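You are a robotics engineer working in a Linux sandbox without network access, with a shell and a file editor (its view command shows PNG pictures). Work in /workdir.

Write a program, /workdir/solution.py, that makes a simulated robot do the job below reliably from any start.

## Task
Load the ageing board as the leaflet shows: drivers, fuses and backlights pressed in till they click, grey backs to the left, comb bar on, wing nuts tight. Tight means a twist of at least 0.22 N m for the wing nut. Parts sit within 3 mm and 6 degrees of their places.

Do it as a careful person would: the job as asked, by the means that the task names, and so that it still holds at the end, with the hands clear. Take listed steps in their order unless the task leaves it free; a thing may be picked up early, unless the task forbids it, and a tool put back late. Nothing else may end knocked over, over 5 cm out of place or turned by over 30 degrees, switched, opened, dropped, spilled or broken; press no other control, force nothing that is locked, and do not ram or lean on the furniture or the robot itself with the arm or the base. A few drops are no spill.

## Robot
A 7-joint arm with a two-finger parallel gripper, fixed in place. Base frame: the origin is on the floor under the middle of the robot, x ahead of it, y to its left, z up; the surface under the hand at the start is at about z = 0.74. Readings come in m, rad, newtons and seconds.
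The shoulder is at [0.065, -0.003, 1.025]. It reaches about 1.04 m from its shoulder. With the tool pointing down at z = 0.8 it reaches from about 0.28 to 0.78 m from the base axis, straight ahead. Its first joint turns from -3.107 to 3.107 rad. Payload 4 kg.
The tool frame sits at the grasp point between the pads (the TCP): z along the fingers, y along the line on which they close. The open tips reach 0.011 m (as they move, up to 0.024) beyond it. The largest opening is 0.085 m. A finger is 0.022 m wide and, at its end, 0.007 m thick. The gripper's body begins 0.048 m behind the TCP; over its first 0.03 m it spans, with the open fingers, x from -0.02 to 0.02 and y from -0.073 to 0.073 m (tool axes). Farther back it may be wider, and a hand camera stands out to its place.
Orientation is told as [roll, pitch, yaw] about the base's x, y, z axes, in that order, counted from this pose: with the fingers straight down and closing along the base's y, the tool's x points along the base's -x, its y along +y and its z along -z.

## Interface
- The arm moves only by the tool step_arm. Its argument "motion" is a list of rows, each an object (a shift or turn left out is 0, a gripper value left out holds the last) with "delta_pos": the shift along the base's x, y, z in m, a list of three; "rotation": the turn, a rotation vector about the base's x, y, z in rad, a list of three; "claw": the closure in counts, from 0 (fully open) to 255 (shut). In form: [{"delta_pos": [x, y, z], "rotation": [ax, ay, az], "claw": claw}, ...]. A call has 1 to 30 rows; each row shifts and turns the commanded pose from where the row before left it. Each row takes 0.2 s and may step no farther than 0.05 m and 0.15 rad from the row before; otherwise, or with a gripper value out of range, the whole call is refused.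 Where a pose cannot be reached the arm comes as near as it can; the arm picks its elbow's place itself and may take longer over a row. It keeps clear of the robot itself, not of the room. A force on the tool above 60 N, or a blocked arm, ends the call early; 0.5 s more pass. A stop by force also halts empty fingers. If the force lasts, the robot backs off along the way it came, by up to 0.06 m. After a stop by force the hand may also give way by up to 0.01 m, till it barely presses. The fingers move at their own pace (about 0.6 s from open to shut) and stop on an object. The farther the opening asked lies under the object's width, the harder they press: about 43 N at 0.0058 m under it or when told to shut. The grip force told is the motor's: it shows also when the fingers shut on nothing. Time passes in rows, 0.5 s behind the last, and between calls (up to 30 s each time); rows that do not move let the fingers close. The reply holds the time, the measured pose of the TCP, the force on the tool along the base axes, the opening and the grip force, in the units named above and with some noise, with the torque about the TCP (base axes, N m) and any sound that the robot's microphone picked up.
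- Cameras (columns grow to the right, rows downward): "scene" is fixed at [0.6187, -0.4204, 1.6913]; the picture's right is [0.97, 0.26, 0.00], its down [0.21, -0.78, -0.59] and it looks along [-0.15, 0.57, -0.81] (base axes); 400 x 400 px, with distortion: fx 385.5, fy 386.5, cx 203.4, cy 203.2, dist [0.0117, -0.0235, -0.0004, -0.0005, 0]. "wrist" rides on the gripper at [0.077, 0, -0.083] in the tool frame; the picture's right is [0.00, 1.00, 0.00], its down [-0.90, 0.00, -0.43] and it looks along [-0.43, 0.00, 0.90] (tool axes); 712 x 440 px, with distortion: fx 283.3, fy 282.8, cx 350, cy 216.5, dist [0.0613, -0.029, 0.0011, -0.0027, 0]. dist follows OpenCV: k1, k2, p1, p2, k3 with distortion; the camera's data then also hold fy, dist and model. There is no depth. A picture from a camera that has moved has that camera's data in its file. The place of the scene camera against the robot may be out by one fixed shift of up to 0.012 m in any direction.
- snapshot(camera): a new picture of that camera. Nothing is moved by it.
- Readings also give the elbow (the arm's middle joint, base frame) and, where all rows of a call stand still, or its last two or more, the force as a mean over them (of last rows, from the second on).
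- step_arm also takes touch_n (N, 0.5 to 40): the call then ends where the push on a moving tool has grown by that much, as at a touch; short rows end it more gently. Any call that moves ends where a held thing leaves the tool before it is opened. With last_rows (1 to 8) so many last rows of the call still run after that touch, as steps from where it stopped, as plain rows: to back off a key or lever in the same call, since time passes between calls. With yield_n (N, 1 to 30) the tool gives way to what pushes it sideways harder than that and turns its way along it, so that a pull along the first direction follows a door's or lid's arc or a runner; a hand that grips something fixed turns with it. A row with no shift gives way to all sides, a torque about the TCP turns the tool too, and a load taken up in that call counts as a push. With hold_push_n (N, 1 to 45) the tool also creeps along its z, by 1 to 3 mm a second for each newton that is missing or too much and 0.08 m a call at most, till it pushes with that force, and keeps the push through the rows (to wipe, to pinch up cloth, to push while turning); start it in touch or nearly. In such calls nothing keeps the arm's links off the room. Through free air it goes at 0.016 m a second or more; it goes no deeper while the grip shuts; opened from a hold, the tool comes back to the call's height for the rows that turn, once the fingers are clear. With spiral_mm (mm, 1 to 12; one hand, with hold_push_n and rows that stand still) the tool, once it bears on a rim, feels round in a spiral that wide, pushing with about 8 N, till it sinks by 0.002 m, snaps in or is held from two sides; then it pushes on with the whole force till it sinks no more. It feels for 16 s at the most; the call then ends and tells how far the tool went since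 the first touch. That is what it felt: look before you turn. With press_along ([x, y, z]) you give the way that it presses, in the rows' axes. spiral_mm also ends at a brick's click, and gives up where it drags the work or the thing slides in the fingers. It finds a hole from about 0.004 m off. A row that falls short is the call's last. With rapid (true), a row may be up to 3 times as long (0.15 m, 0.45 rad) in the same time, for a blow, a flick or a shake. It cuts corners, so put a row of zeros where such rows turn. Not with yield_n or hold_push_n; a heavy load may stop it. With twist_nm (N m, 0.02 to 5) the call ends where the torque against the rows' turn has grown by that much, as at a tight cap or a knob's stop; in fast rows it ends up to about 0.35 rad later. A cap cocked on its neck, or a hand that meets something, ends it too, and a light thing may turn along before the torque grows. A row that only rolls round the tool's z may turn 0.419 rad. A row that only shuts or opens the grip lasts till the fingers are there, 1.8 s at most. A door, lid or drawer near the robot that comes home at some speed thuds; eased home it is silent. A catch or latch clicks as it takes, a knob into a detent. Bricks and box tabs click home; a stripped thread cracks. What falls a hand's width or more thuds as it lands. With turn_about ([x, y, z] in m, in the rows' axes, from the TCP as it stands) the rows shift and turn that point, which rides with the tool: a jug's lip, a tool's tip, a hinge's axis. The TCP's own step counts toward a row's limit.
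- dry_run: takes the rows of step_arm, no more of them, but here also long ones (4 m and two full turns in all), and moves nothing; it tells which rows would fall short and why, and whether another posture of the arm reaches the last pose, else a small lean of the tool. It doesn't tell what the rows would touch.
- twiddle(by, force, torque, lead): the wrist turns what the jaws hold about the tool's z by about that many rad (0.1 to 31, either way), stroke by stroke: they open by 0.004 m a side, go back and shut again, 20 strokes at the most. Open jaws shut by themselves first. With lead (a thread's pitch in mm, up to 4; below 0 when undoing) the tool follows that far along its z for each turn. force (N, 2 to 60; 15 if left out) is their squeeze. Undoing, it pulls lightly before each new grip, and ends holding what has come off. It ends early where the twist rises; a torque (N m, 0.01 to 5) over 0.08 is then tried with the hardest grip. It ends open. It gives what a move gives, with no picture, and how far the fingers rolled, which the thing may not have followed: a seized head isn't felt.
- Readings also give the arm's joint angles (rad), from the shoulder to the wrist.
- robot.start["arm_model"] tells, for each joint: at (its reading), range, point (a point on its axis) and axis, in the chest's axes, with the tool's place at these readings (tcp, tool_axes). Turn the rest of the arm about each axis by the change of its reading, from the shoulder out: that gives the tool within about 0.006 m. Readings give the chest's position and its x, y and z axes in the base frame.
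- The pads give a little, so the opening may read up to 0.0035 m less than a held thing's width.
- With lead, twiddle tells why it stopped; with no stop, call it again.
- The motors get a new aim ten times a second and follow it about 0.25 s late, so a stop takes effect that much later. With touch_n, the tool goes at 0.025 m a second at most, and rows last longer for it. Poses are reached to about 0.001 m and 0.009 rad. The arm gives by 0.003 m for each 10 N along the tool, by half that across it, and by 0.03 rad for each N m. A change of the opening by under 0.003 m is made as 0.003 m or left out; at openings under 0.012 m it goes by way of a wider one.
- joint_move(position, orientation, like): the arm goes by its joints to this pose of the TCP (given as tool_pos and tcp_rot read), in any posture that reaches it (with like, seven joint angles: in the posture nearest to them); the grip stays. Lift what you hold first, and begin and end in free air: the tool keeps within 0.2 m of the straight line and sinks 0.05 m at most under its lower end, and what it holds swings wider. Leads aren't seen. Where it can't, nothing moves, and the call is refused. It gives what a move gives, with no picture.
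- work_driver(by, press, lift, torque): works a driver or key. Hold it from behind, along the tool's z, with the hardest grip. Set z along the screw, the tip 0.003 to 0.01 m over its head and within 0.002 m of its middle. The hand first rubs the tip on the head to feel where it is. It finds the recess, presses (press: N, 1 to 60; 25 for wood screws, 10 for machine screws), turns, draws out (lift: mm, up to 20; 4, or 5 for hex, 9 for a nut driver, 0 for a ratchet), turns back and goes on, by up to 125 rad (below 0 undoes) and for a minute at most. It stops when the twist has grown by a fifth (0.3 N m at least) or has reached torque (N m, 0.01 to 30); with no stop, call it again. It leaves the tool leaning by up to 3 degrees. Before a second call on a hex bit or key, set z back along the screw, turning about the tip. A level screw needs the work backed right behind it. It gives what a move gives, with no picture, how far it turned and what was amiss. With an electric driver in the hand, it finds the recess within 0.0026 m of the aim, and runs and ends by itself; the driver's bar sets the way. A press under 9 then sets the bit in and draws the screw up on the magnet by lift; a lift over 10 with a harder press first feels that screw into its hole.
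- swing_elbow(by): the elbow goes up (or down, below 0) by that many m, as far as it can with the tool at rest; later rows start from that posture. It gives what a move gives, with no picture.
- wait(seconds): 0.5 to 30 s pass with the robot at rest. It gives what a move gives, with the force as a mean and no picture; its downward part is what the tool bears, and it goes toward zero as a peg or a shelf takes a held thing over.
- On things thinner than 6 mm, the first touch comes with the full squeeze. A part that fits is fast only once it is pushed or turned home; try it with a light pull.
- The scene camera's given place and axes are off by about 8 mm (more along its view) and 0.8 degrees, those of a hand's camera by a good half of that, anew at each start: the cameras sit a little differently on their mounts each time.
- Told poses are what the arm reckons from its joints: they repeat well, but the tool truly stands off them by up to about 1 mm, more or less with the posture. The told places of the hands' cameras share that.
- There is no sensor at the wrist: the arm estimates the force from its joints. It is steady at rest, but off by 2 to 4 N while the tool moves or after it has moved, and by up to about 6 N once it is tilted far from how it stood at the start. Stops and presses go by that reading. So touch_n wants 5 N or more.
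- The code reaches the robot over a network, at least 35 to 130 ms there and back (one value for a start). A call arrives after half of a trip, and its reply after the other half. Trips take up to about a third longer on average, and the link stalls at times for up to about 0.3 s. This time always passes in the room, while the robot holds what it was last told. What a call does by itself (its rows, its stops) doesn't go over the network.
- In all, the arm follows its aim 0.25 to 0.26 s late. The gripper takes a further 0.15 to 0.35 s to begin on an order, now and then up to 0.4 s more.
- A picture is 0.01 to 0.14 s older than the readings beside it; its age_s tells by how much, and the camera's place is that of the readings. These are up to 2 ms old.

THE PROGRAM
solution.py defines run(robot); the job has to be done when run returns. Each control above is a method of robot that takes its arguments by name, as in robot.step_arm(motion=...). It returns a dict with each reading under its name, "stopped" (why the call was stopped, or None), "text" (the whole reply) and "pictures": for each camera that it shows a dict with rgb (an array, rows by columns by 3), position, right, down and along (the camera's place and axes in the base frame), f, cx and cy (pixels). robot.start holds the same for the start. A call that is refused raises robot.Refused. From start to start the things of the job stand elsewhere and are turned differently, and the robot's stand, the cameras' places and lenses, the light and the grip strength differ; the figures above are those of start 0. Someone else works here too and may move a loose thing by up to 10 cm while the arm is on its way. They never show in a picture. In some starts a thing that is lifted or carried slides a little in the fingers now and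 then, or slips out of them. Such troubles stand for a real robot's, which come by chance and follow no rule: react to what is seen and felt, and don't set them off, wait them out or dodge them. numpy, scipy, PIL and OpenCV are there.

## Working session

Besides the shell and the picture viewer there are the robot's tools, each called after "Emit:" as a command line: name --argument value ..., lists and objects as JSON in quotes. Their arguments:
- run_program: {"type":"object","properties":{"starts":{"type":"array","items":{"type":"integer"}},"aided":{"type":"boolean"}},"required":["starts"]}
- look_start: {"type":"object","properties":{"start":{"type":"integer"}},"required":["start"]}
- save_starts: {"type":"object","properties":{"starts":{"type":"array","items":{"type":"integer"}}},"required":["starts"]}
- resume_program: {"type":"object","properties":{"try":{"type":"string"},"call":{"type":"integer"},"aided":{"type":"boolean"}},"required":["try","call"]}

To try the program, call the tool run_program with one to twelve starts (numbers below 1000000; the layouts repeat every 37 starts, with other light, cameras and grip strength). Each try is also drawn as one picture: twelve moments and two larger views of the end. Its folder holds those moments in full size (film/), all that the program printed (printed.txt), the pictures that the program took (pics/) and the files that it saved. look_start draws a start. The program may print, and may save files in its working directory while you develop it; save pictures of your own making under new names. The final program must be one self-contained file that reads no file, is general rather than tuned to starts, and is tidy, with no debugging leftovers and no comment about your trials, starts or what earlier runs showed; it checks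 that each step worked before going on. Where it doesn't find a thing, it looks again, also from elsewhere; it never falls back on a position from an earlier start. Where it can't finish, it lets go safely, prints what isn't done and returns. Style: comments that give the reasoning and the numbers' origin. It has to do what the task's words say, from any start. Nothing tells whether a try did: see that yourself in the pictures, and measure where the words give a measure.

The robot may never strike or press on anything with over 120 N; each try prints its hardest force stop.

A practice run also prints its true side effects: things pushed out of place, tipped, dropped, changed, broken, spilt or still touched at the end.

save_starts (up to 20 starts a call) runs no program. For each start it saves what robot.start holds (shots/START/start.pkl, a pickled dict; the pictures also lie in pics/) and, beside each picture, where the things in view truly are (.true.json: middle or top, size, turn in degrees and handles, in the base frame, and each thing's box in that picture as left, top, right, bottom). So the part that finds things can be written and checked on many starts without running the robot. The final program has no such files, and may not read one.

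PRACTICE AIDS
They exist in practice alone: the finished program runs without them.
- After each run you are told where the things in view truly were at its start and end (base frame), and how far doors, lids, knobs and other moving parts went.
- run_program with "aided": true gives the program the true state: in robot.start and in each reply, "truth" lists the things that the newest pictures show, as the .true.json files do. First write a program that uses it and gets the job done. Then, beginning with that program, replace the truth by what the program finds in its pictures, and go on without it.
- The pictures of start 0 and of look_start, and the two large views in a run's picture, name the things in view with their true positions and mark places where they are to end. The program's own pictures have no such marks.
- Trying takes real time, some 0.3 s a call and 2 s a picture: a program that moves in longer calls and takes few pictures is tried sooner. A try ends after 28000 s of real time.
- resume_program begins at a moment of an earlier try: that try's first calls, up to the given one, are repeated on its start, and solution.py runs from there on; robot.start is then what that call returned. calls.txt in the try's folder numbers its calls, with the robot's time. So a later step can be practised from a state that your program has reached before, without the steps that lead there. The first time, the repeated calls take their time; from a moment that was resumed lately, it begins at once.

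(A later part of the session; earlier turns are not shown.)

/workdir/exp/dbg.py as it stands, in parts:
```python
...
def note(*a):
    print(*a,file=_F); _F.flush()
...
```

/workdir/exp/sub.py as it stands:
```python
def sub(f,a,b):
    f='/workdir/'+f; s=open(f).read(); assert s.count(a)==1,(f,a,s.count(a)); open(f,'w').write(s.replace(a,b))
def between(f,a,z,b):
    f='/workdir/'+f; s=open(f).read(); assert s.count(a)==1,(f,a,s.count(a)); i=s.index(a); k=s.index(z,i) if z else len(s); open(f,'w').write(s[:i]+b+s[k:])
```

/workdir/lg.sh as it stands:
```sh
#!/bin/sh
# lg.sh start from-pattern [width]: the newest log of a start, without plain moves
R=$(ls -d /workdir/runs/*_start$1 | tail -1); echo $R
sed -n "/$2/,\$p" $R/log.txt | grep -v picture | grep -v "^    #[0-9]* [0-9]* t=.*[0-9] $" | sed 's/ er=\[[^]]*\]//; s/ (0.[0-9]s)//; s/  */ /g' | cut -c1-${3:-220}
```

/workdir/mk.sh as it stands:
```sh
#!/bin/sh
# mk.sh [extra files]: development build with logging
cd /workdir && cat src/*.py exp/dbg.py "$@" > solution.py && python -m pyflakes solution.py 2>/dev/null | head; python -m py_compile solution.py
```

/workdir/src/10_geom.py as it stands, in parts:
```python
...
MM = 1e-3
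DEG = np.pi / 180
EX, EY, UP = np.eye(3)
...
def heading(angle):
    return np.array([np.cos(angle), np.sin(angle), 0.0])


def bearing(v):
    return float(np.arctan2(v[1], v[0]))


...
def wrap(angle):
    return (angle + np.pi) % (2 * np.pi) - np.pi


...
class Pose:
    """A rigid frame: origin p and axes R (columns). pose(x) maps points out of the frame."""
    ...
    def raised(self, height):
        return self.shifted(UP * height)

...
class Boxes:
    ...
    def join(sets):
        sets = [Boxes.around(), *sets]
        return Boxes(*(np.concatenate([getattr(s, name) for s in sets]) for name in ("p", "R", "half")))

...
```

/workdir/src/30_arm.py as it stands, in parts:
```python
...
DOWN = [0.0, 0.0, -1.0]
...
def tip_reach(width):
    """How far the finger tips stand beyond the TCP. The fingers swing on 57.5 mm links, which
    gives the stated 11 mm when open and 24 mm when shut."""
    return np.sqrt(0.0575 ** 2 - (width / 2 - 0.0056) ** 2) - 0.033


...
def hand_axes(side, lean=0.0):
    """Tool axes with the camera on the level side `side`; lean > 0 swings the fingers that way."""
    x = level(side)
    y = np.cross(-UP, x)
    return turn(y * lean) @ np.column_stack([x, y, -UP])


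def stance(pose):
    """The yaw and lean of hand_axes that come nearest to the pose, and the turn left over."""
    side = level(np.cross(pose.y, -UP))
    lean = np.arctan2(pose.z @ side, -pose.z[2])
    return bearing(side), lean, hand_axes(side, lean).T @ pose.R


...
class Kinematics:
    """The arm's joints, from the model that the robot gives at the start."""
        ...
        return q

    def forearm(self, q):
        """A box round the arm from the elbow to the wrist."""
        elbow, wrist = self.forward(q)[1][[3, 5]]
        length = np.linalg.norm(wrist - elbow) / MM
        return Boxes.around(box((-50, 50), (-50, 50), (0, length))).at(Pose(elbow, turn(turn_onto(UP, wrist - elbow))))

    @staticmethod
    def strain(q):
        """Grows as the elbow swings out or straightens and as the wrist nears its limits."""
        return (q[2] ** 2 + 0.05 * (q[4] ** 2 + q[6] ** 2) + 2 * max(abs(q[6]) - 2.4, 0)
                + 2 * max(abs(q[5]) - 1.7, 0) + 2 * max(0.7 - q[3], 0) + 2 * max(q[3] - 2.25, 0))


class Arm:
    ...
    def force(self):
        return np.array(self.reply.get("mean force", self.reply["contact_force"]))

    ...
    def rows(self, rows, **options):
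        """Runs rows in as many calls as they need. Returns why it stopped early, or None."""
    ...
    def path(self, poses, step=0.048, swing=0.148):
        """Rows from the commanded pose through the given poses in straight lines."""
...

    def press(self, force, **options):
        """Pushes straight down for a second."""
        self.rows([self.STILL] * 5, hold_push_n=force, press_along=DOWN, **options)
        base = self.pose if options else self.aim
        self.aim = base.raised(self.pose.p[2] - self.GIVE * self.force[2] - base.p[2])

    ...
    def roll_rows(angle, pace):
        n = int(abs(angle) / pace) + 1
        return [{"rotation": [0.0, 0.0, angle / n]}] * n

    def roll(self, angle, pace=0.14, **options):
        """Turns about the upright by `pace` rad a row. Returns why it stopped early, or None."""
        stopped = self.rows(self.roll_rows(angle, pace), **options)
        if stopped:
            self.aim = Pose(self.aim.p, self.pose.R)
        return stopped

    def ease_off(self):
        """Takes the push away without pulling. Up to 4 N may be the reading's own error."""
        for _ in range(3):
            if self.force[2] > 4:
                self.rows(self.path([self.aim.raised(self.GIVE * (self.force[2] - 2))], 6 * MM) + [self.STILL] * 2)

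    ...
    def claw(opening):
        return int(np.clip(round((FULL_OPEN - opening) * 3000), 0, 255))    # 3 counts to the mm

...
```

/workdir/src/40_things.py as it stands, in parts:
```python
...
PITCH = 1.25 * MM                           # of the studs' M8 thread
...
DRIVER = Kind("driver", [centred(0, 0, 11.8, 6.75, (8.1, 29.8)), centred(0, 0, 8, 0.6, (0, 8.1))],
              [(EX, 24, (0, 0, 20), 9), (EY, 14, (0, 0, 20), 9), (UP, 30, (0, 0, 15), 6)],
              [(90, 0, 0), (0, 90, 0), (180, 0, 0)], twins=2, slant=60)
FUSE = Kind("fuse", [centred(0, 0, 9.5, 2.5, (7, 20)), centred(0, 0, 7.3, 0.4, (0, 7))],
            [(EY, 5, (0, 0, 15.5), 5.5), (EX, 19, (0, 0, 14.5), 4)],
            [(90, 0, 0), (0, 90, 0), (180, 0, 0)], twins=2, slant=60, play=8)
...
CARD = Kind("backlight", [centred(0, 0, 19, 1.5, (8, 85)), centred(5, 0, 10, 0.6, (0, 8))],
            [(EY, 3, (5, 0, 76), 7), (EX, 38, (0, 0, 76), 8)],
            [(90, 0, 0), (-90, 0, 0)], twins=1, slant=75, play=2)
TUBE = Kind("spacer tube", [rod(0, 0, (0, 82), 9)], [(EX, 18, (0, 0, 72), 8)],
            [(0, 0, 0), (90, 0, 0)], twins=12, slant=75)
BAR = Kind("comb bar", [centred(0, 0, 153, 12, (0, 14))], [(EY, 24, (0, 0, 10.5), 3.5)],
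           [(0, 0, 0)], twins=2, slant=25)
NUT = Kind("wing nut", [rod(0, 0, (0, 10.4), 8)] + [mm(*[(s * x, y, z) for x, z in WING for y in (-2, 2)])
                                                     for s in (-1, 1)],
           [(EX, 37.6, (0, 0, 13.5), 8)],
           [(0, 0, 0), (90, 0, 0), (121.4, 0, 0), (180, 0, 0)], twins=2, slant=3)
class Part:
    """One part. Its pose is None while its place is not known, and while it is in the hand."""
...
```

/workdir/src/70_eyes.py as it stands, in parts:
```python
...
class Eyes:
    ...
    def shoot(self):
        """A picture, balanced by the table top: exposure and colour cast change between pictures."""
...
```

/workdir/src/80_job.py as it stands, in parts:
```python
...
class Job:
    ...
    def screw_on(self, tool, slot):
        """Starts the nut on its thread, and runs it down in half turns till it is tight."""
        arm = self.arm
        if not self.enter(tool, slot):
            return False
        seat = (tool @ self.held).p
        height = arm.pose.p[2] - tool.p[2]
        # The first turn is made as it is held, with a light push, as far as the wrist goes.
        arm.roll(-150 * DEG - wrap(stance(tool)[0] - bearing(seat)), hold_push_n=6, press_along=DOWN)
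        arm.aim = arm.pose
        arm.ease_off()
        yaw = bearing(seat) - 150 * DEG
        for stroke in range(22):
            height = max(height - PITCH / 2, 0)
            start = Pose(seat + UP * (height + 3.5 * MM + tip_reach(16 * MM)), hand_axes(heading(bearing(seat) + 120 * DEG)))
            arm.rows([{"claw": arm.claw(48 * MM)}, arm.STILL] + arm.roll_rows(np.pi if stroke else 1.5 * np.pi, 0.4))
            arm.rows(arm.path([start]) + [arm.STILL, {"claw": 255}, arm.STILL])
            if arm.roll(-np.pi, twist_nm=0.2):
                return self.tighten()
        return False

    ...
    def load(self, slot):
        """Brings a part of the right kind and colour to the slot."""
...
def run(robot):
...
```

```bash
cd /workdir; ./lg.sh 3 'FEEL' 330 | grep -v "touch_n': 12\|examine\|board_near\|line_up" | cut -c1-330 | head -150
```

```text
/workdir/runs/020_start3
FEEL True 761.1
CAL mount [-1.3 -2.5 -7.9] [ 0.1 0.1 -0.8] board [522.8 240.2 761.1] [-45. 0. -0.1]
SURVEY ['[304.7 -12.4 -17. ] [0. 0. 0.1]', '[-320. -19.9 -17. ] [-0.1 -0. 0.1]', '[-70. 149.6 -21.8] [ 2. -0.1 0.1]'] specks 725 cards ['w', 'o', 'g', 'o', 'w', 'o', 'g', 'g', 'w'] (4.2s)
== white backlight 1
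 plan backlight w=38 open=48 pick yaw -97 lean -0 -> HOME yaw -80 lean -0 at [462. 326. 763.] tilt 0 hand [-0. -0. 90.9]
 refit #42 backlight share 0.60 moved [ 0. 0.4 -0. ] rot [ 0.1 0.2 -0.1] TRUTH white plu d=[ 1.8 -0.6 -0.6] tilt 2/0 yaw -45.0
 in_hand #50 foot d(tool)=[ 0.9 0.2 -0. ] rot [-0. 0.5 -0. ] shares [0.71 0.71] TRUTH white plu d=[ 0.8 -0.4 -0.2] tilt 2/0 yaw -45.0
 #52 4{'touch_n': 8} t=94 p=[462.9 326.9 860.2] e=[0.6 0.2 6.4] F=[-0.5 0.6 2.2] Tz=0.06 w=38.1 ['touch']
 #53 5{'hold_push_n': 20} t=95 p=[462.4 326.8 854.4] e=[ 0.1 0.1 -5.8] F=[-1.85 -1.41 12.45] Tz=0.23 w=38.1 ['heard: snap']
 seat white backlight 1 True d=[0.1 0.2 0.6]
 refit #58 backlight share 0.72 moved [0. 0.1 0.1] rot [-0.4 -0.4 0.1] TRUTH white plu d=[ 1. -0.6 0.3] tilt 2/1 yaw -45.0
== green backlight 1
 plan backlight w=3 open=14 pick yaw -5 lean -0 -> HOME yaw 17 lean -0 at [517. 271. 763.] tilt 0 hand [ 5. -0. 93.4]
 refit #62 backlight share 0.90 moved [ 1.1 -0.7 -0.1] rot [1.1 1.1 0.1] TRUTH green plu d=[ 0.6 0.5 -0.6] tilt 2/2 yaw -45.0
 in_hand #70 foot d(tool)=[ 0.1 -0.4 0.2] rot [ 0. -0. 0.1] shares [0.91 0.93] TRUTH green plu d=[0.8 0.1 0.6] tilt 0/0 yaw -45.0
 #72 3{'touch_n': 8} t=124 p=[521.4 275.8 863.2] e=[0.5 1. 6.6] F=[ 0.2 -0.3 2.2] Tz=-0.11 w=2.7 ['touch']
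 #73 5{'hold_push_n': 20} t=125 p=[521.3 275.2 856.7] e=[ 0.4 0.4 -6.5] F=[-1.32 -0.95 12.21] Tz=-0.16 w=2.7 ['heard: snap']
 seat green backlight 1 True d=[0.4 0.4 0.1]
 refit #78 backlight share 1.00 moved [ 0.3 0.2 -0. ] rot [-0.1 -0.1 -0. ] TRUTH green plu d=[0.6 0.4 0.5] tilt 0/0 yaw -45.0
== orange backlight 3
 plan backlight w=38 open=48 pick yaw -96 lean -0 -> HOME yaw -61 lean -0 at [609. 179. 763.] tilt 0 hand [-0. -0. 90.9]
 refit #82 backlight share 0.69 moved [ 0.3 -0.2 0.1] rot [-0.1 -0.1 0.1] TRUTH orange pl d=[ 1.5 -0. -0.7] tilt 2/0 yaw -45.0
 in_hand #90 foot d(tool)=[-1. 0.2 1.3] rot [ 0. -1.9 -0.1] shares [0.65 0.87] TRUTH orange pl d=[0.6 0.3 1. ] tilt 2/2 yaw -45.0
 #92 4{'touch_n': 8} t=156 p=[608.3 181.6 860.3] e=[0.7 0.1 5.4] F=[0.3 0.5 1.5] Tz=0.06 w=38.1 ['touch']
 #93 5{'hold_push_n': 20} t=157 p=[608.1 181.1 853.9] e=[ 0.5 -0.4 -6.4] F=[-2.8 -1.18 12.12] Tz=0.07 w=38.1 ['heard: snap']
 seat orange backlight 3 True d=[ 0.5 -0.3 -1. ]
 refit #99 backlight share 0.95 moved [ 0.2 0.4 -0.1] rot [ 0.4 0.4 -0.2] TRUTH orange pl d=[0.7 0.1 0.6] tilt 0/1 yaw -45.0
== left spacer tube
 plan spacer tube w=18 open=28 pick yaw 8 lean 10 -> HOME yaw 6 lean 10 at [436. 352. 761.] tilt 0 hand [ 0.1 0.2 89.9]
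 refit #103 spacer tube share 0.83 moved [ 0.6 -0.2 0. ] rot [ 0. -0. 0.1] TRUTH silver sp d=[-0.5 0.2 -0.1] tilt 0/0 yaw -45.0
 in_hand #111 foot d(tool)=[0.3 0.3 0.1] rot [-0.1 -0.2 -0. ] shares [0.9 0.61] TRUTH silver sp d=[ 0.6 0.1 -0.4] tilt 1/1 yaw -22.0
 #113 29{'touch_n': 7} t=192 p=[436.4 352. 851.7] e=[0.1 0.2 4.7] F=[-0.4 -1.2 2.2] Tz=0.06 w=16.5 ['touch']
 seat left spacer tube True d=[0.1 0.2 0.7]
 refit #116 spacer tube share 0.92 moved [-0.1 -0.1 0.1] rot [-0. 0. -0.] TRUTH silver sp d=[0.6 0.2 0.9] tilt 0/0 yaw -22.0
== right spacer tube
 plan spacer tube w=18 open=28 pick yaw 12 lean 15 -> HOME yaw -29 lean 15 at [635. 154. 761.] tilt 0 hand [-0.1 -0.1 90.4]
 refit #120 spacer tube share 0.80 moved [ 0.6 -0.2 -0. ] rot [ 0. -0. 0.] TRUTH silver sp d=[-0.1 -0.3 -0. ] tilt 0/0 yaw -45.0
 in_hand #128 foot d(tool)=[ 2.4 -0. 1.1] rot [0. 1.5 0. ] shares [0.88 0.83] TRUTH silver sp d=[-0.2 0.5 -1.3] tilt 2/1 yaw -82.0
 #130 29{'touch_n': 7} t=226 p=[634.6 154.1 852.8] e=[ 0.1 -0.3 5.7] F=[-1.1 -0.7 0.5] Tz=0.06 w=16.7 ['touch']
 seat right spacer tube True d=[ 0.1 -0.3 1.7]
 refit #133 spacer tube share 0.93 moved [-0.2 -0.1 0.1] rot [ 0. -0. -0.] TRUTH silver sp d=[0.6 0. 0.9] tilt 0/0 yaw -82.0
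== comb bar
 match #137 blue comb bar n=512 score 0.95 [363.5 145.6 739.9] [130.8 0. -0.2] TRUTH blue comb d=[0.5 0.4 0.1] tilt 0/0 yaw -49.0
 plan comb bar w=24 open=34 pick yaw -71 lean -0 -> HOME yaw -70 lean -0 at [536. 253. 843.] tilt 0 hand [-0. -0. 31.1]
 refit #143 comb bar share 1.00 moved [-0.2 0.2 -0.3] rot [ 0.1 0.1 -0. ] TRUTH blue comb d=[0.7 0.2 0.4] tilt 0/0 yaw -49.0
 in_hand #152 foot d(tool)=[ 0.3 -0.1 -0.3] rot [-0. 1.5 -0.3] shares [0.89 0.77] TRUTH blue comb d=[ 0.1 -0.3 -2.4] tilt 0/2 yaw -45.0
 #154 8{'touch_n': 7} t=263 p=[536. 252.9 878.2] e=[0. 0.3 8.5] F=[-0.5 0.4 -1.1] Tz=0.02 w=24.0 ['touch']
 #155 5{'hold_push_n': 10, 'spiral_mm': 3} t=270 p=[534.8 251.9 876.4] e=[-1.2 -0.7 -1.8] F=[-0.66 -0.11 5.79] Tz=-0.05 w=24.0 ['the tool went since the first touch: [-0.0013, -0.001, 0.0]', 'stopped in row 5: it sank and bears again, or is held from two sides; the commanded pose is now the measured one']
 #156 2{'touch_n': 7} t=271 p=[534.9 251.8 876.4] e=[ 0.1 -0.1 6.7] F=[-0.4 0.6 5.4] Tz=-0.04 w=24.0 
 seat comb bar True d=[-1.1 -0.9 2.7]
 [[[0.535, 0.253, 0.851], -45.0, 1, [0.844, 0.858]]] -1.117 [-0.25, 0.22, -0.04]
 #158 28{'hold_push_n': 5} t=277 p=[534.7 252. 876.3] e=[-0.1 0.1 6.6] F=[0.5 1.5 3.1] Tz=0.07 w=24.0 
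 [[[0.535, 0.253, 0.851], -45.0, 1, [0.844, 0.858]]] -1.115 [-0.12, 0.1, 0.07]
 #160 5{'hold_push_n': 10} t=279 p=[534.8 252. 876.3] e=[0. 0.1 6.6] F=[-0.76 0.41 8.04] Tz=0.04 w=24.0 
 [[[0.535, 0.253, 0.851], -45.0, 1, [0.844, 0.858]]] -1.115 [-0.07, 0.23, 0.04]
 refit #165 comb bar share 0.99 moved [-0.7 -0.7 -0.3] rot [ 0. 0. -0.] TRUTH blue comb d=[0.1 0.6 1.3] tilt 0/0 yaw -45.0
== left wing nut
 match #167 orange driver n=4 score 0.41 [725.4 188.9 740.7] [-145.1 3.4 78.8] TRUTH white dri d=[-3.9 5.2 3.4] tilt 90/79 yaw -147.0
 match #167 white driver n=47 score 0.93 [720.7 193.8 746.5] [-146.3 1. 91.4] TRUTH white dri d=[ 0.5 -0.2 0.9] tilt 90/91 yaw -147.0
 match #167 white wing nut n=47 score 0.35 [700.9 202.4 745.8] [123.7 -6.3 86.7] 
 match #173 white wing nut n=31 score 0.83 [556.9 37.6 747.8] [133.5 0.2 90.7] 
 plan wing nut w=38 open=48 pick yaw 39 lean -0 -> stage yaw -91 lean 67 at [116. 561. 743.] tilt 24 hand [-0. 16.1 13.3] (4.0s)
 refit #181 wing nut share 0.77 moved [ 0.2 -0.1 0. ] rot [0. 0. 0.1] 
 in_hand #190 foot d(tool)=[0.1 0.3 0.1] rot [ 0.1 -0. -0.1] shares [0.4 0.38] 
 #192 8{'touch_n': 6} t=336 p=[106.8 562.7 760.6] e=[ 0. -0.4 1.4] F=[-2.9 0.2 0.9] Tz=0.04 w=37.5 
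 match #196 white wing nut n=13 score 0.85 [115.5 558.9 739.9] [79. -0.2 -0.1] 
 plan wing nut w=38 open=48 pick yaw -89 lean 0 -> HOME yaw 6 lean -0 at [437. 352. 857.] tilt 0 hand [ 0. -0. 28.5]
 refit #202 wing nut share 0.81 moved [ 0.3 -0. 0. ] rot [-0. 0. -0.2] 
 in_hand #210 foot d(tool)=[-0.3 0.2 0.1] rot [-0.1 -0. 0. ] shares [0.85 0.86] 
 #212 4{'touch_n': 8} t=368 p=[437. 352.4 893.7] e=[0.3 0.3 7.5] F=[ 1. -0.1 1.5] Tz=-0.03 w=37.5 ['touch']
 #213 20{'hold_push_n': 6} t=372 p=[436.3 351.6 893. ] e=[-0.4 -0.5 -0.7] F=[-0.6 -2.8 6.8] Tz=-0.04 w=37.5 
 #217 23{'twist_nm': 0.2} t=386 p=[436.3 352.1 889.2] e=[-0.4 0.2 -3.1] F=[-1.6 -1.4 0.7] Tz=0.03 w=15.9 
 #220 23{'twist_nm': 0.2} t=400 p=[436.6 352. 888.7] e=[-0.1 0.1 -3. ] F=[-2.4 -0.8 0.3] Tz=0.16 w=15.9 
 #223 23{'twist_nm': 0.2} t=412 p=[436.6 352.1 887.7] e=[-0.1 0.2 -3.4] F=[-2.3 -1.3 0.7] Tz=0.03 w=15.9 
 #226 23{'twist_nm': 0.2} t=423 p=[436.7 351.7 888. ] e=[ 0. -0.2 -2.4] F=[-0.3 -0.6 0.3] Tz=0.01 w=15.9 ['stopped in row 13: the torque grew by the amount asked; the commanded pose is now the measured one']
 [] -0.284 [-0.1, -0.14, 0.01]
1.171:0.08:15.9 1.133:0.17:15.9 1.095:0.15:15.9 1.049:0.09:15.9 1.013:0.14:15.9 0.969:0.10:15.9 0.934:0.06:15.9 0.889:-0.07:15.9
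 [] -0.576 [0.07, 0.1, -0.07]
 seat left wing nut True d=[-0.1 -0.4 1.9]
 refit #239 wing nut share 0.52 moved [-1.3 -1.7 0.1] rot [-0. -0. -0.1] 
== right wing nut
 match #247 orange driver n=47 score 0.94 [ 633. -127. 746.7] [58.7 -0.7 90.7] TRUTH orange dr d=[ 0.3 -0.2 0.5] tilt 90/91 yaw 59.0
 match #247 white wing nut n=5 score 0.27 [ 632.2 -131.7 754.2] [ 95.5 0.4 110.9] 
 match #253 green driver n=38 score 0.95 [755.6 -86.3 750.2] [106.5 -7.5 94.1] TRUTH green dri d=[ 0.2 -0.1 0.9] tilt 94/94 yaw 106.0
 match #259 white wing nut n=7 score 0.40 [704.6 -70.1 742.5] [-35.6 10.1 -3.8] 
 match #308 white wing nut n=10 score 0.79 [703.7 -67.7 743.9] [146.5 -0.1 0.2] 
 plan wing nut w=38 open=48 pick yaw 62 lean -0 -> HOME yaw 31 lean 0 at [635. 154. 857.] tilt 0 hand [ 0. 0.1 28.5]
 refit #316 wing nut share 0.87 moved [0.2 0.3 0. ] rot [ 0. -0. -0.1] 
 in_hand #324 foot d(tool)=[0. 0.2 0.2] rot [ 0.1 0. -0.1] shares [0.9 0.89] 
 #326 4{'touch_n': 8} t=559 p=[634.7 154.3 893.7] e=[0.3 0.1 7.4] F=[0.8 0.3 0.8] Tz=0.1 w=37.5 ['touch']
 #327 23{'hold_push_n': 6} t=564 p=[634.5 153.9 892.9] e=[ 0.1 -0.3 -0.8] F=[-2.5 -0.9 6.4] Tz=0.04 w=37.5 
 #331 23{'twist_nm': 0.2} t=576 p=[634.7 154. 889.5] e=[ 0. -0.1 -2.6] F=[0. 0.6 0.9] Tz=-0.04 w=15.9 ['stopped in row 7: the torque grew by the amount asked; the commanded pose is now the measured one']
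 [] 0.726 [-0.11, -0.04, -0.04]
1.507:0.12:15.9 1.472:0.09:15.9 1.426:0.11:15.9 1.392:0.06:15.9 1.349:0.11:15.9 1.313:0.09:15.9 1.266:0.05:15.9 1.233:0.02:15.9 1.187:0.11:15.9 1.152:0.10:15.9 1.107:0.06:15.9 1.071:0.10:15.9 1.032:0.06:15.9 0.988:-0.04:15.9 0.952:-0.09:15.9 0.912:-0.01:15.9 0.868:0.02:15.9 0.828:0.00:15.9 0.791:0.03:15.9 0.751:0.04:15.9 0.712:0
 [] -0.379 [0.05, 0.02, -0.01]
 seat right wing nut True d=[ 0.1 -0.1 3.1]
 refit #366 wing nut share 0.42 moved [-2.9 -1.2 0.2] rot [ 0. -0. 0.1] 
END cpu 22
```

```bash
cd /workdir && python - <<'E'
exec(open('/workdir/exp/sub.py').read())
between('src/30_arm.py','    def press(','    @staticmethod\n    def roll_rows','''    def press(self, force, rows=(STILL,) * 5, **options):
        """Pushes straight down through the rows. A spiral leaves the aim where the tool is."""
        self.rows(list(rows), hold_push_n=force, press_along=DOWN, **options)
        base = self.pose if options else self.aim
        self.aim = base.raised(self.pose.p[2] - self.GIVE * self.force[2] - base.p[2])

''')
sub('src/80_job.py','''        arm.roll(-150 * DEG - wrap(stance(tool)[0] - bearing(seat)), hold_push_n=6, press_along=DOWN)
        arm.aim = arm.pose
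        arm.ease_off()
        yaw = bearing(seat) - 150 * DEG
''','''        arm.press(6, arm.roll_rows(-150 * DEG - wrap(stance(tool)[0] - bearing(seat)), 0.14))
        arm.ease_off()
''')
E
cat > exp/res.py <<'E'
# resume support: RES=(run, picture number of the state)
def _ps(o): return None if o is None else Pose(o[1],o[2])
def restore(robot,run,n):
    e=[e for e in pickle.load(open(f'/workdir/runs/{run}/log.pkl','rb')) if e['n']<=n][-1]
    st=pickle.load(open('/workdir/shots/%d/start.pkl'%(int(run.split('start')[1])%37),'rb'))
    K=Kinematics(st); Kinematics.__init__=lambda s,x:s.__dict__.update(K.__dict__)
    j=Job(robot); b=j.bench
    b.board,b.plate,b.rack,b.leaflet=map(_ps,e['fix']); b.table=e['table']; b.rim=e['rim']; b.zone_colours=e['zones']
    b.specks,b.speck_colours=e['specks'][0].astype(float),e['specks'][1].astype(int)
    KINDS={k.name:k for k in (DRIVER,FUSE,CARD,TUBE,BAR,NUT)}
    for name,col,pose,f in e['parts']:
        p=Part(KINDS[name],col,_ps(pose)); p.fitted=f; p.measured=f or p.kind in (DRIVER,BAR,NUT); b.parts.append(p)
    j.eyes.mount=_ps(e['mount']); j.eyes.gain=e['gain']; j.undone=[]
    if e['held']: j.held=_ps(e['held'][1])
    return j
E
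cat > exp/x4.py <<'E'
def _tighten(self):
    arm=self.arm; out=[]
    note('trigger',arm.reply['wrist_torque'][2])
    for k in range(3):
        if not arm.rows([{'rotation':[0,0,-0.02]}]*10,twist_nm=0.25): return False
        break
    self.eyes.shoot()
    for k in range(40):
        arm.rows([{'rotation':[0,0,-0.03]},arm.STILL,arm.STILL])
        out.append((round(stance(arm.pose)[0],3),arm.reply['wrist_torque'][2],round(arm.width*1e3,1)))
        if arm.reply['wrist_torque'][2]>2: break
    note(' '.join('%.3f:%.2f:%.1f'%o for o in out)); self.eyes.shoot()
    return True
def _run(robot):
    j=restore(robot,'020_start3',210); arm=j.arm
    seat=np.array([.4367,.3520,.857]); height=7.6*MM; tool=arm.pose
    arm.press(6, arm.roll_rows(-150 * DEG - wrap(stance(tool)[0] - bearing(seat)), 0.14)); arm.ease_off()
    for stroke in range(18):
        height = max(height - PITCH / 2, 0)
        start = Pose(seat + UP * (height + 3.5 * MM + tip_reach(16 * MM)), hand_axes(heading(bearing(seat) + 120 * DEG)))
        arm.rows([{"claw": arm.claw(48 * MM)}, arm.STILL] + arm.roll_rows(wrap(stance(start)[0]-stance(arm.aim)[0]-np.pi)+np.pi, 0.4))
        arm.rows(arm.path([start]) + [arm.STILL, {"claw": 255}, arm.STILL])
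        while True:
            left=wrap(stance(start)[0]-np.pi-stance(arm.aim)[0]+1.5)-1.5
            if not arm.roll(left, pace=0.14, twist_nm=0.3): break
            if _tighten(j): return
            if left>-0.3: break
E
./mk.sh exp/res.py exp/x4.py
```

```text
(no output)
```

Emit:
resume_program --try "020_start3" --call 212

```text
start 3: the program ran to its end; ended at 576 s after 83 calls; force stops 0; side effects: ab nut0 is still touched; picture: runs/021_start3/film.png
truly, at the start (base frame, m): blue comb bar middle [0.364, 0.146, 0.747], turned -49.0 degrees; silver spacer tube middle [0.754, 0.097, 0.785], turned -45.0 degrees; silver spacer tube middle [0.811, 0.04, 0.785], turned -45.0 degrees; white plug-in backlight middle [0.282, 0.453, 0.786], turned -45.0 degrees; white plug-in backlight middle [0.291, 0.551, 0.786], turned -45.0 degrees; white plug-in backlight middle [0.277, 0.353, 0.786], turned -45.0 degrees; green plug-in backlight middle [0.185, 0.445, 0.786], turned -45.0 degrees; green plug-in backlight middle [0.383, 0.459, 0.786], turned -45.0 degrees; green plug-in backlight middle [0.236, 0.499, 0.786], turned -45.0 degrees; orange plug-in backlight middle [0.337, 0.505, 0.786], turned -45.0 degrees; orange plug-in backlight middle [0.33, 0.406, 0.786], turned -45.0 degrees; orange plug-in backlight middle [0.231, 0.399, 0.786], turned -45.0 degrees; green driver block middle [0.77, -0.082, 0.75], turned 106.0 degrees; orange driver block middle [0.646, -0.135, 0.747], turned 59.0 degrees; white driver block middle [0.713, 0.206, 0.747], turned -147.0 degrees; purple fuse middle [0.668, 0.032, 0.757], turned -45.0 degrees
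truly, at the end (base frame, m): blue comb bar middle [0.535, 0.253, 0.851], turned -45.0 degrees; silver spacer tube middle [0.437, 0.352, 0.803], turned -22.0 degrees; silver spacer tube middle [0.635, 0.154, 0.803], turned -82.0 degrees; white plug-in backlight middle [0.282, 0.453, 0.786], turned -45.0 degrees; white plug-in backlight middle [0.291, 0.551, 0.786], turned -45.0 degrees; white plug-in backlight middle [0.463, 0.327, 0.806], turned -45.0 degrees; green plug-in backlight middle [0.185, 0.445, 0.786], turned -45.0 degrees; green plug-in backlight middle [0.518, 0.272, 0.806], turned -45.0 degrees; green plug-in backlight middle [0.236, 0.499, 0.786], turned -45.0 degrees; orange plug-in backlight middle [0.337, 0.505, 0.786], turned -45.0 degrees; orange plug-in backlight middle [0.61, 0.18, 0.806], turned -45.0 degrees; orange plug-in backlight middle [0.231, 0.399, 0.786], turned -45.0 degrees; green driver block middle [0.77, -0.082, 0.75], turned 106.0 degrees; orange driver block middle [0.646, -0.135, 0.747], turned 59.0 degrees; white driver block middle [0.713, 0.206, 0.747], turned -147.0 degrees; purple fuse middle [0.668, 0.032, 0.757], turned -45.0 degrees
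```

```bash
cd /workdir; ./lg.sh 3 '#1 ' 900 | head -50
```

```text
/workdir/runs/021_start3
 #1 20{'hold_push_n': 6} t=372 p=[436.6 351.6 893. ] e=[-0.6 -0.6 -0.8] F=[-0.5 -2.8 6.7] Tz=-0.04 w=37.5 
 #5 23{'twist_nm': 0.3} t=386 p=[436.8 351.9 892.1] e=[ 0.1 -0.1 0.2] F=[0. 0. 0.2] Tz=0.06 w=15.9 
 #8 23{'twist_nm': 0.3} t=398 p=[436.6 351.9 890.9] e=[-0.1 -0.1 -0.4] F=[ 2.8 1. -1.1] Tz=-0.18 w=15.9 
 #11 23{'twist_nm': 0.3} t=414 p=[437. 351.8 891.5] e=[ 0.3 -0.2 0.8] F=[2.4 1.1 0.3] Tz=0.03 w=15.9 
 #14 23{'twist_nm': 0.3} t=426 p=[436.8 351.8 890. ] e=[ 0.1 -0.2 -0. ] F=[1.1 1.7 0.5] Tz=0.05 w=15.9 
 #17 23{'twist_nm': 0.3} t=440 p=[437. 351.7 889.2] e=[ 0.3 -0.3 -0.2] F=[2.1 1.7 0.2] Tz=0.02 w=15.9 
 #20 23{'twist_nm': 0.3} t=451 p=[437. 351.7 888.7] e=[ 0.3 -0.3 -0.1] F=[3.3 1.5 0. ] Tz=-0.05 w=15.9 
 #23 23{'twist_nm': 0.3} t=463 p=[437.2 351.7 888.5] e=[ 0.5 -0.3 0.3] F=[ 3.1 2.3 -0.6] Tz=0.04 w=15.9 
 #26 23{'twist_nm': 0.3} t=475 p=[437. 351.7 887.6] e=[ 0.3 -0.3 0.1] F=[2.4 1.2 0. ] Tz=0.0 w=15.9 
 #29 23{'twist_nm': 0.3} t=483 p=[436.8 352. 888.1] e=[0.1 0. 1.2] F=[0.6 0.5 1.2] Tz=0.1 w=15.9 ['stopped in row 4: the torque grew by the amount asked; the commanded pose is now the measured one']
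trigger 0.1
 #30 10{'twist_nm': 0.25} t=485 p=[436.8 352.1 888.1] e=[0.1 0.1 1.2] F=[0.8 0.4 0. ] Tz=0.05 w=15.9 
 #31 19{'twist_nm': 0.3} t=491 p=[437.2 352. 887.5] e=[0.5 0. 0.6] F=[-1.1 0.3 -0.4] Tz=-0.01 w=15.9 
 #34 23{'twist_nm': 0.3} t=505 p=[436.6 352. 886.9] e=[-0.1 0. 0.6] F=[-0.3 0.3 0. ] Tz=-0.01 w=15.9 
 #37 23{'twist_nm': 0.3} t=520 p=[437. 352. 886.] e=[0.3 0. 0.3] F=[-0.8 0.8 1.2] Tz=0.14 w=15.9 
 #40 23{'twist_nm': 0.3} t=528 p=[436.4 352.8 887.7] e=[-0.3 0.8 2.7] F=[-0.2 2.1 0.1] Tz=0.02 w=14.9 ['stopped in row 7: the torque grew by the amount asked; the commanded pose is now the measured one']
trigger 0.02
 #41 10{'twist_nm': 0.25} t=529 p=[436.4 352.8 887.7] e=[-0.3 0.8 2.7] F=[-0.1 0.4 -0.4] Tz=0.06 w=14.9 ['stopped in row 2: the torque grew by the amount asked; the commanded pose is now the measured one']
1.933:0.29:14.9 1.908:0.31:15.1 1.875:0.48:15.1 1.849:0.44:15.1 1.815:0.24:15.1 1.790:0.46:15.1 1.758:0.47:15.1 1.730:0.57:15.1 1.702:0.54:15.7 1.674:0.58:15.7 1.648:0.65:15.7 1.615:0.70:15.7 1.587:0.62:15.7 1.558:0.62:15.7 1.522:0.69:15.7 1.496:0.74:15.7 1.468:0.79:15.7 1.438:0.81:15.9 1.405:0.80:15.9 1.378:0.92:15.9 1.348:1.04:15.9 1.322:1.07:15.9 1.296:1.10:15.9 1.260:1.04:16.5 1.236:1.09:16.5 1.203:1.09:16.5 1.182:1.08:16.5 1.149:1.18:16.5 1.121:1.28:16.7 1.091:1.21:17.3 1.061:1.20:17.3 1.032:1.29:17.5 1.002:1.30:17.5 0.973:1.30:18.1 0.943:1.32:18.1 0.910:1.18:18.4 0.882:1.17:18.4 0.850:1.30:18.9 0.822:1.22:18.9 0.793:1.24:18.9
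END cpu 1
```

```bash
cd /workdir && ls && wc -l src/*.py
```

```text
__pycache__
dump.py
exp
lg.sh
mk.sh
old
pics
runs
shots
solution.py
src
start0
up.py
v
  183 src/10_geom.py
  184 src/20_fit.py
  251 src/30_arm.py
  136 src/40_things.py
  284 src/50_bench.py
  176 src/60_plan.py
  205 src/70_eyes.py
  200 src/80_job.py
 1619 total
```

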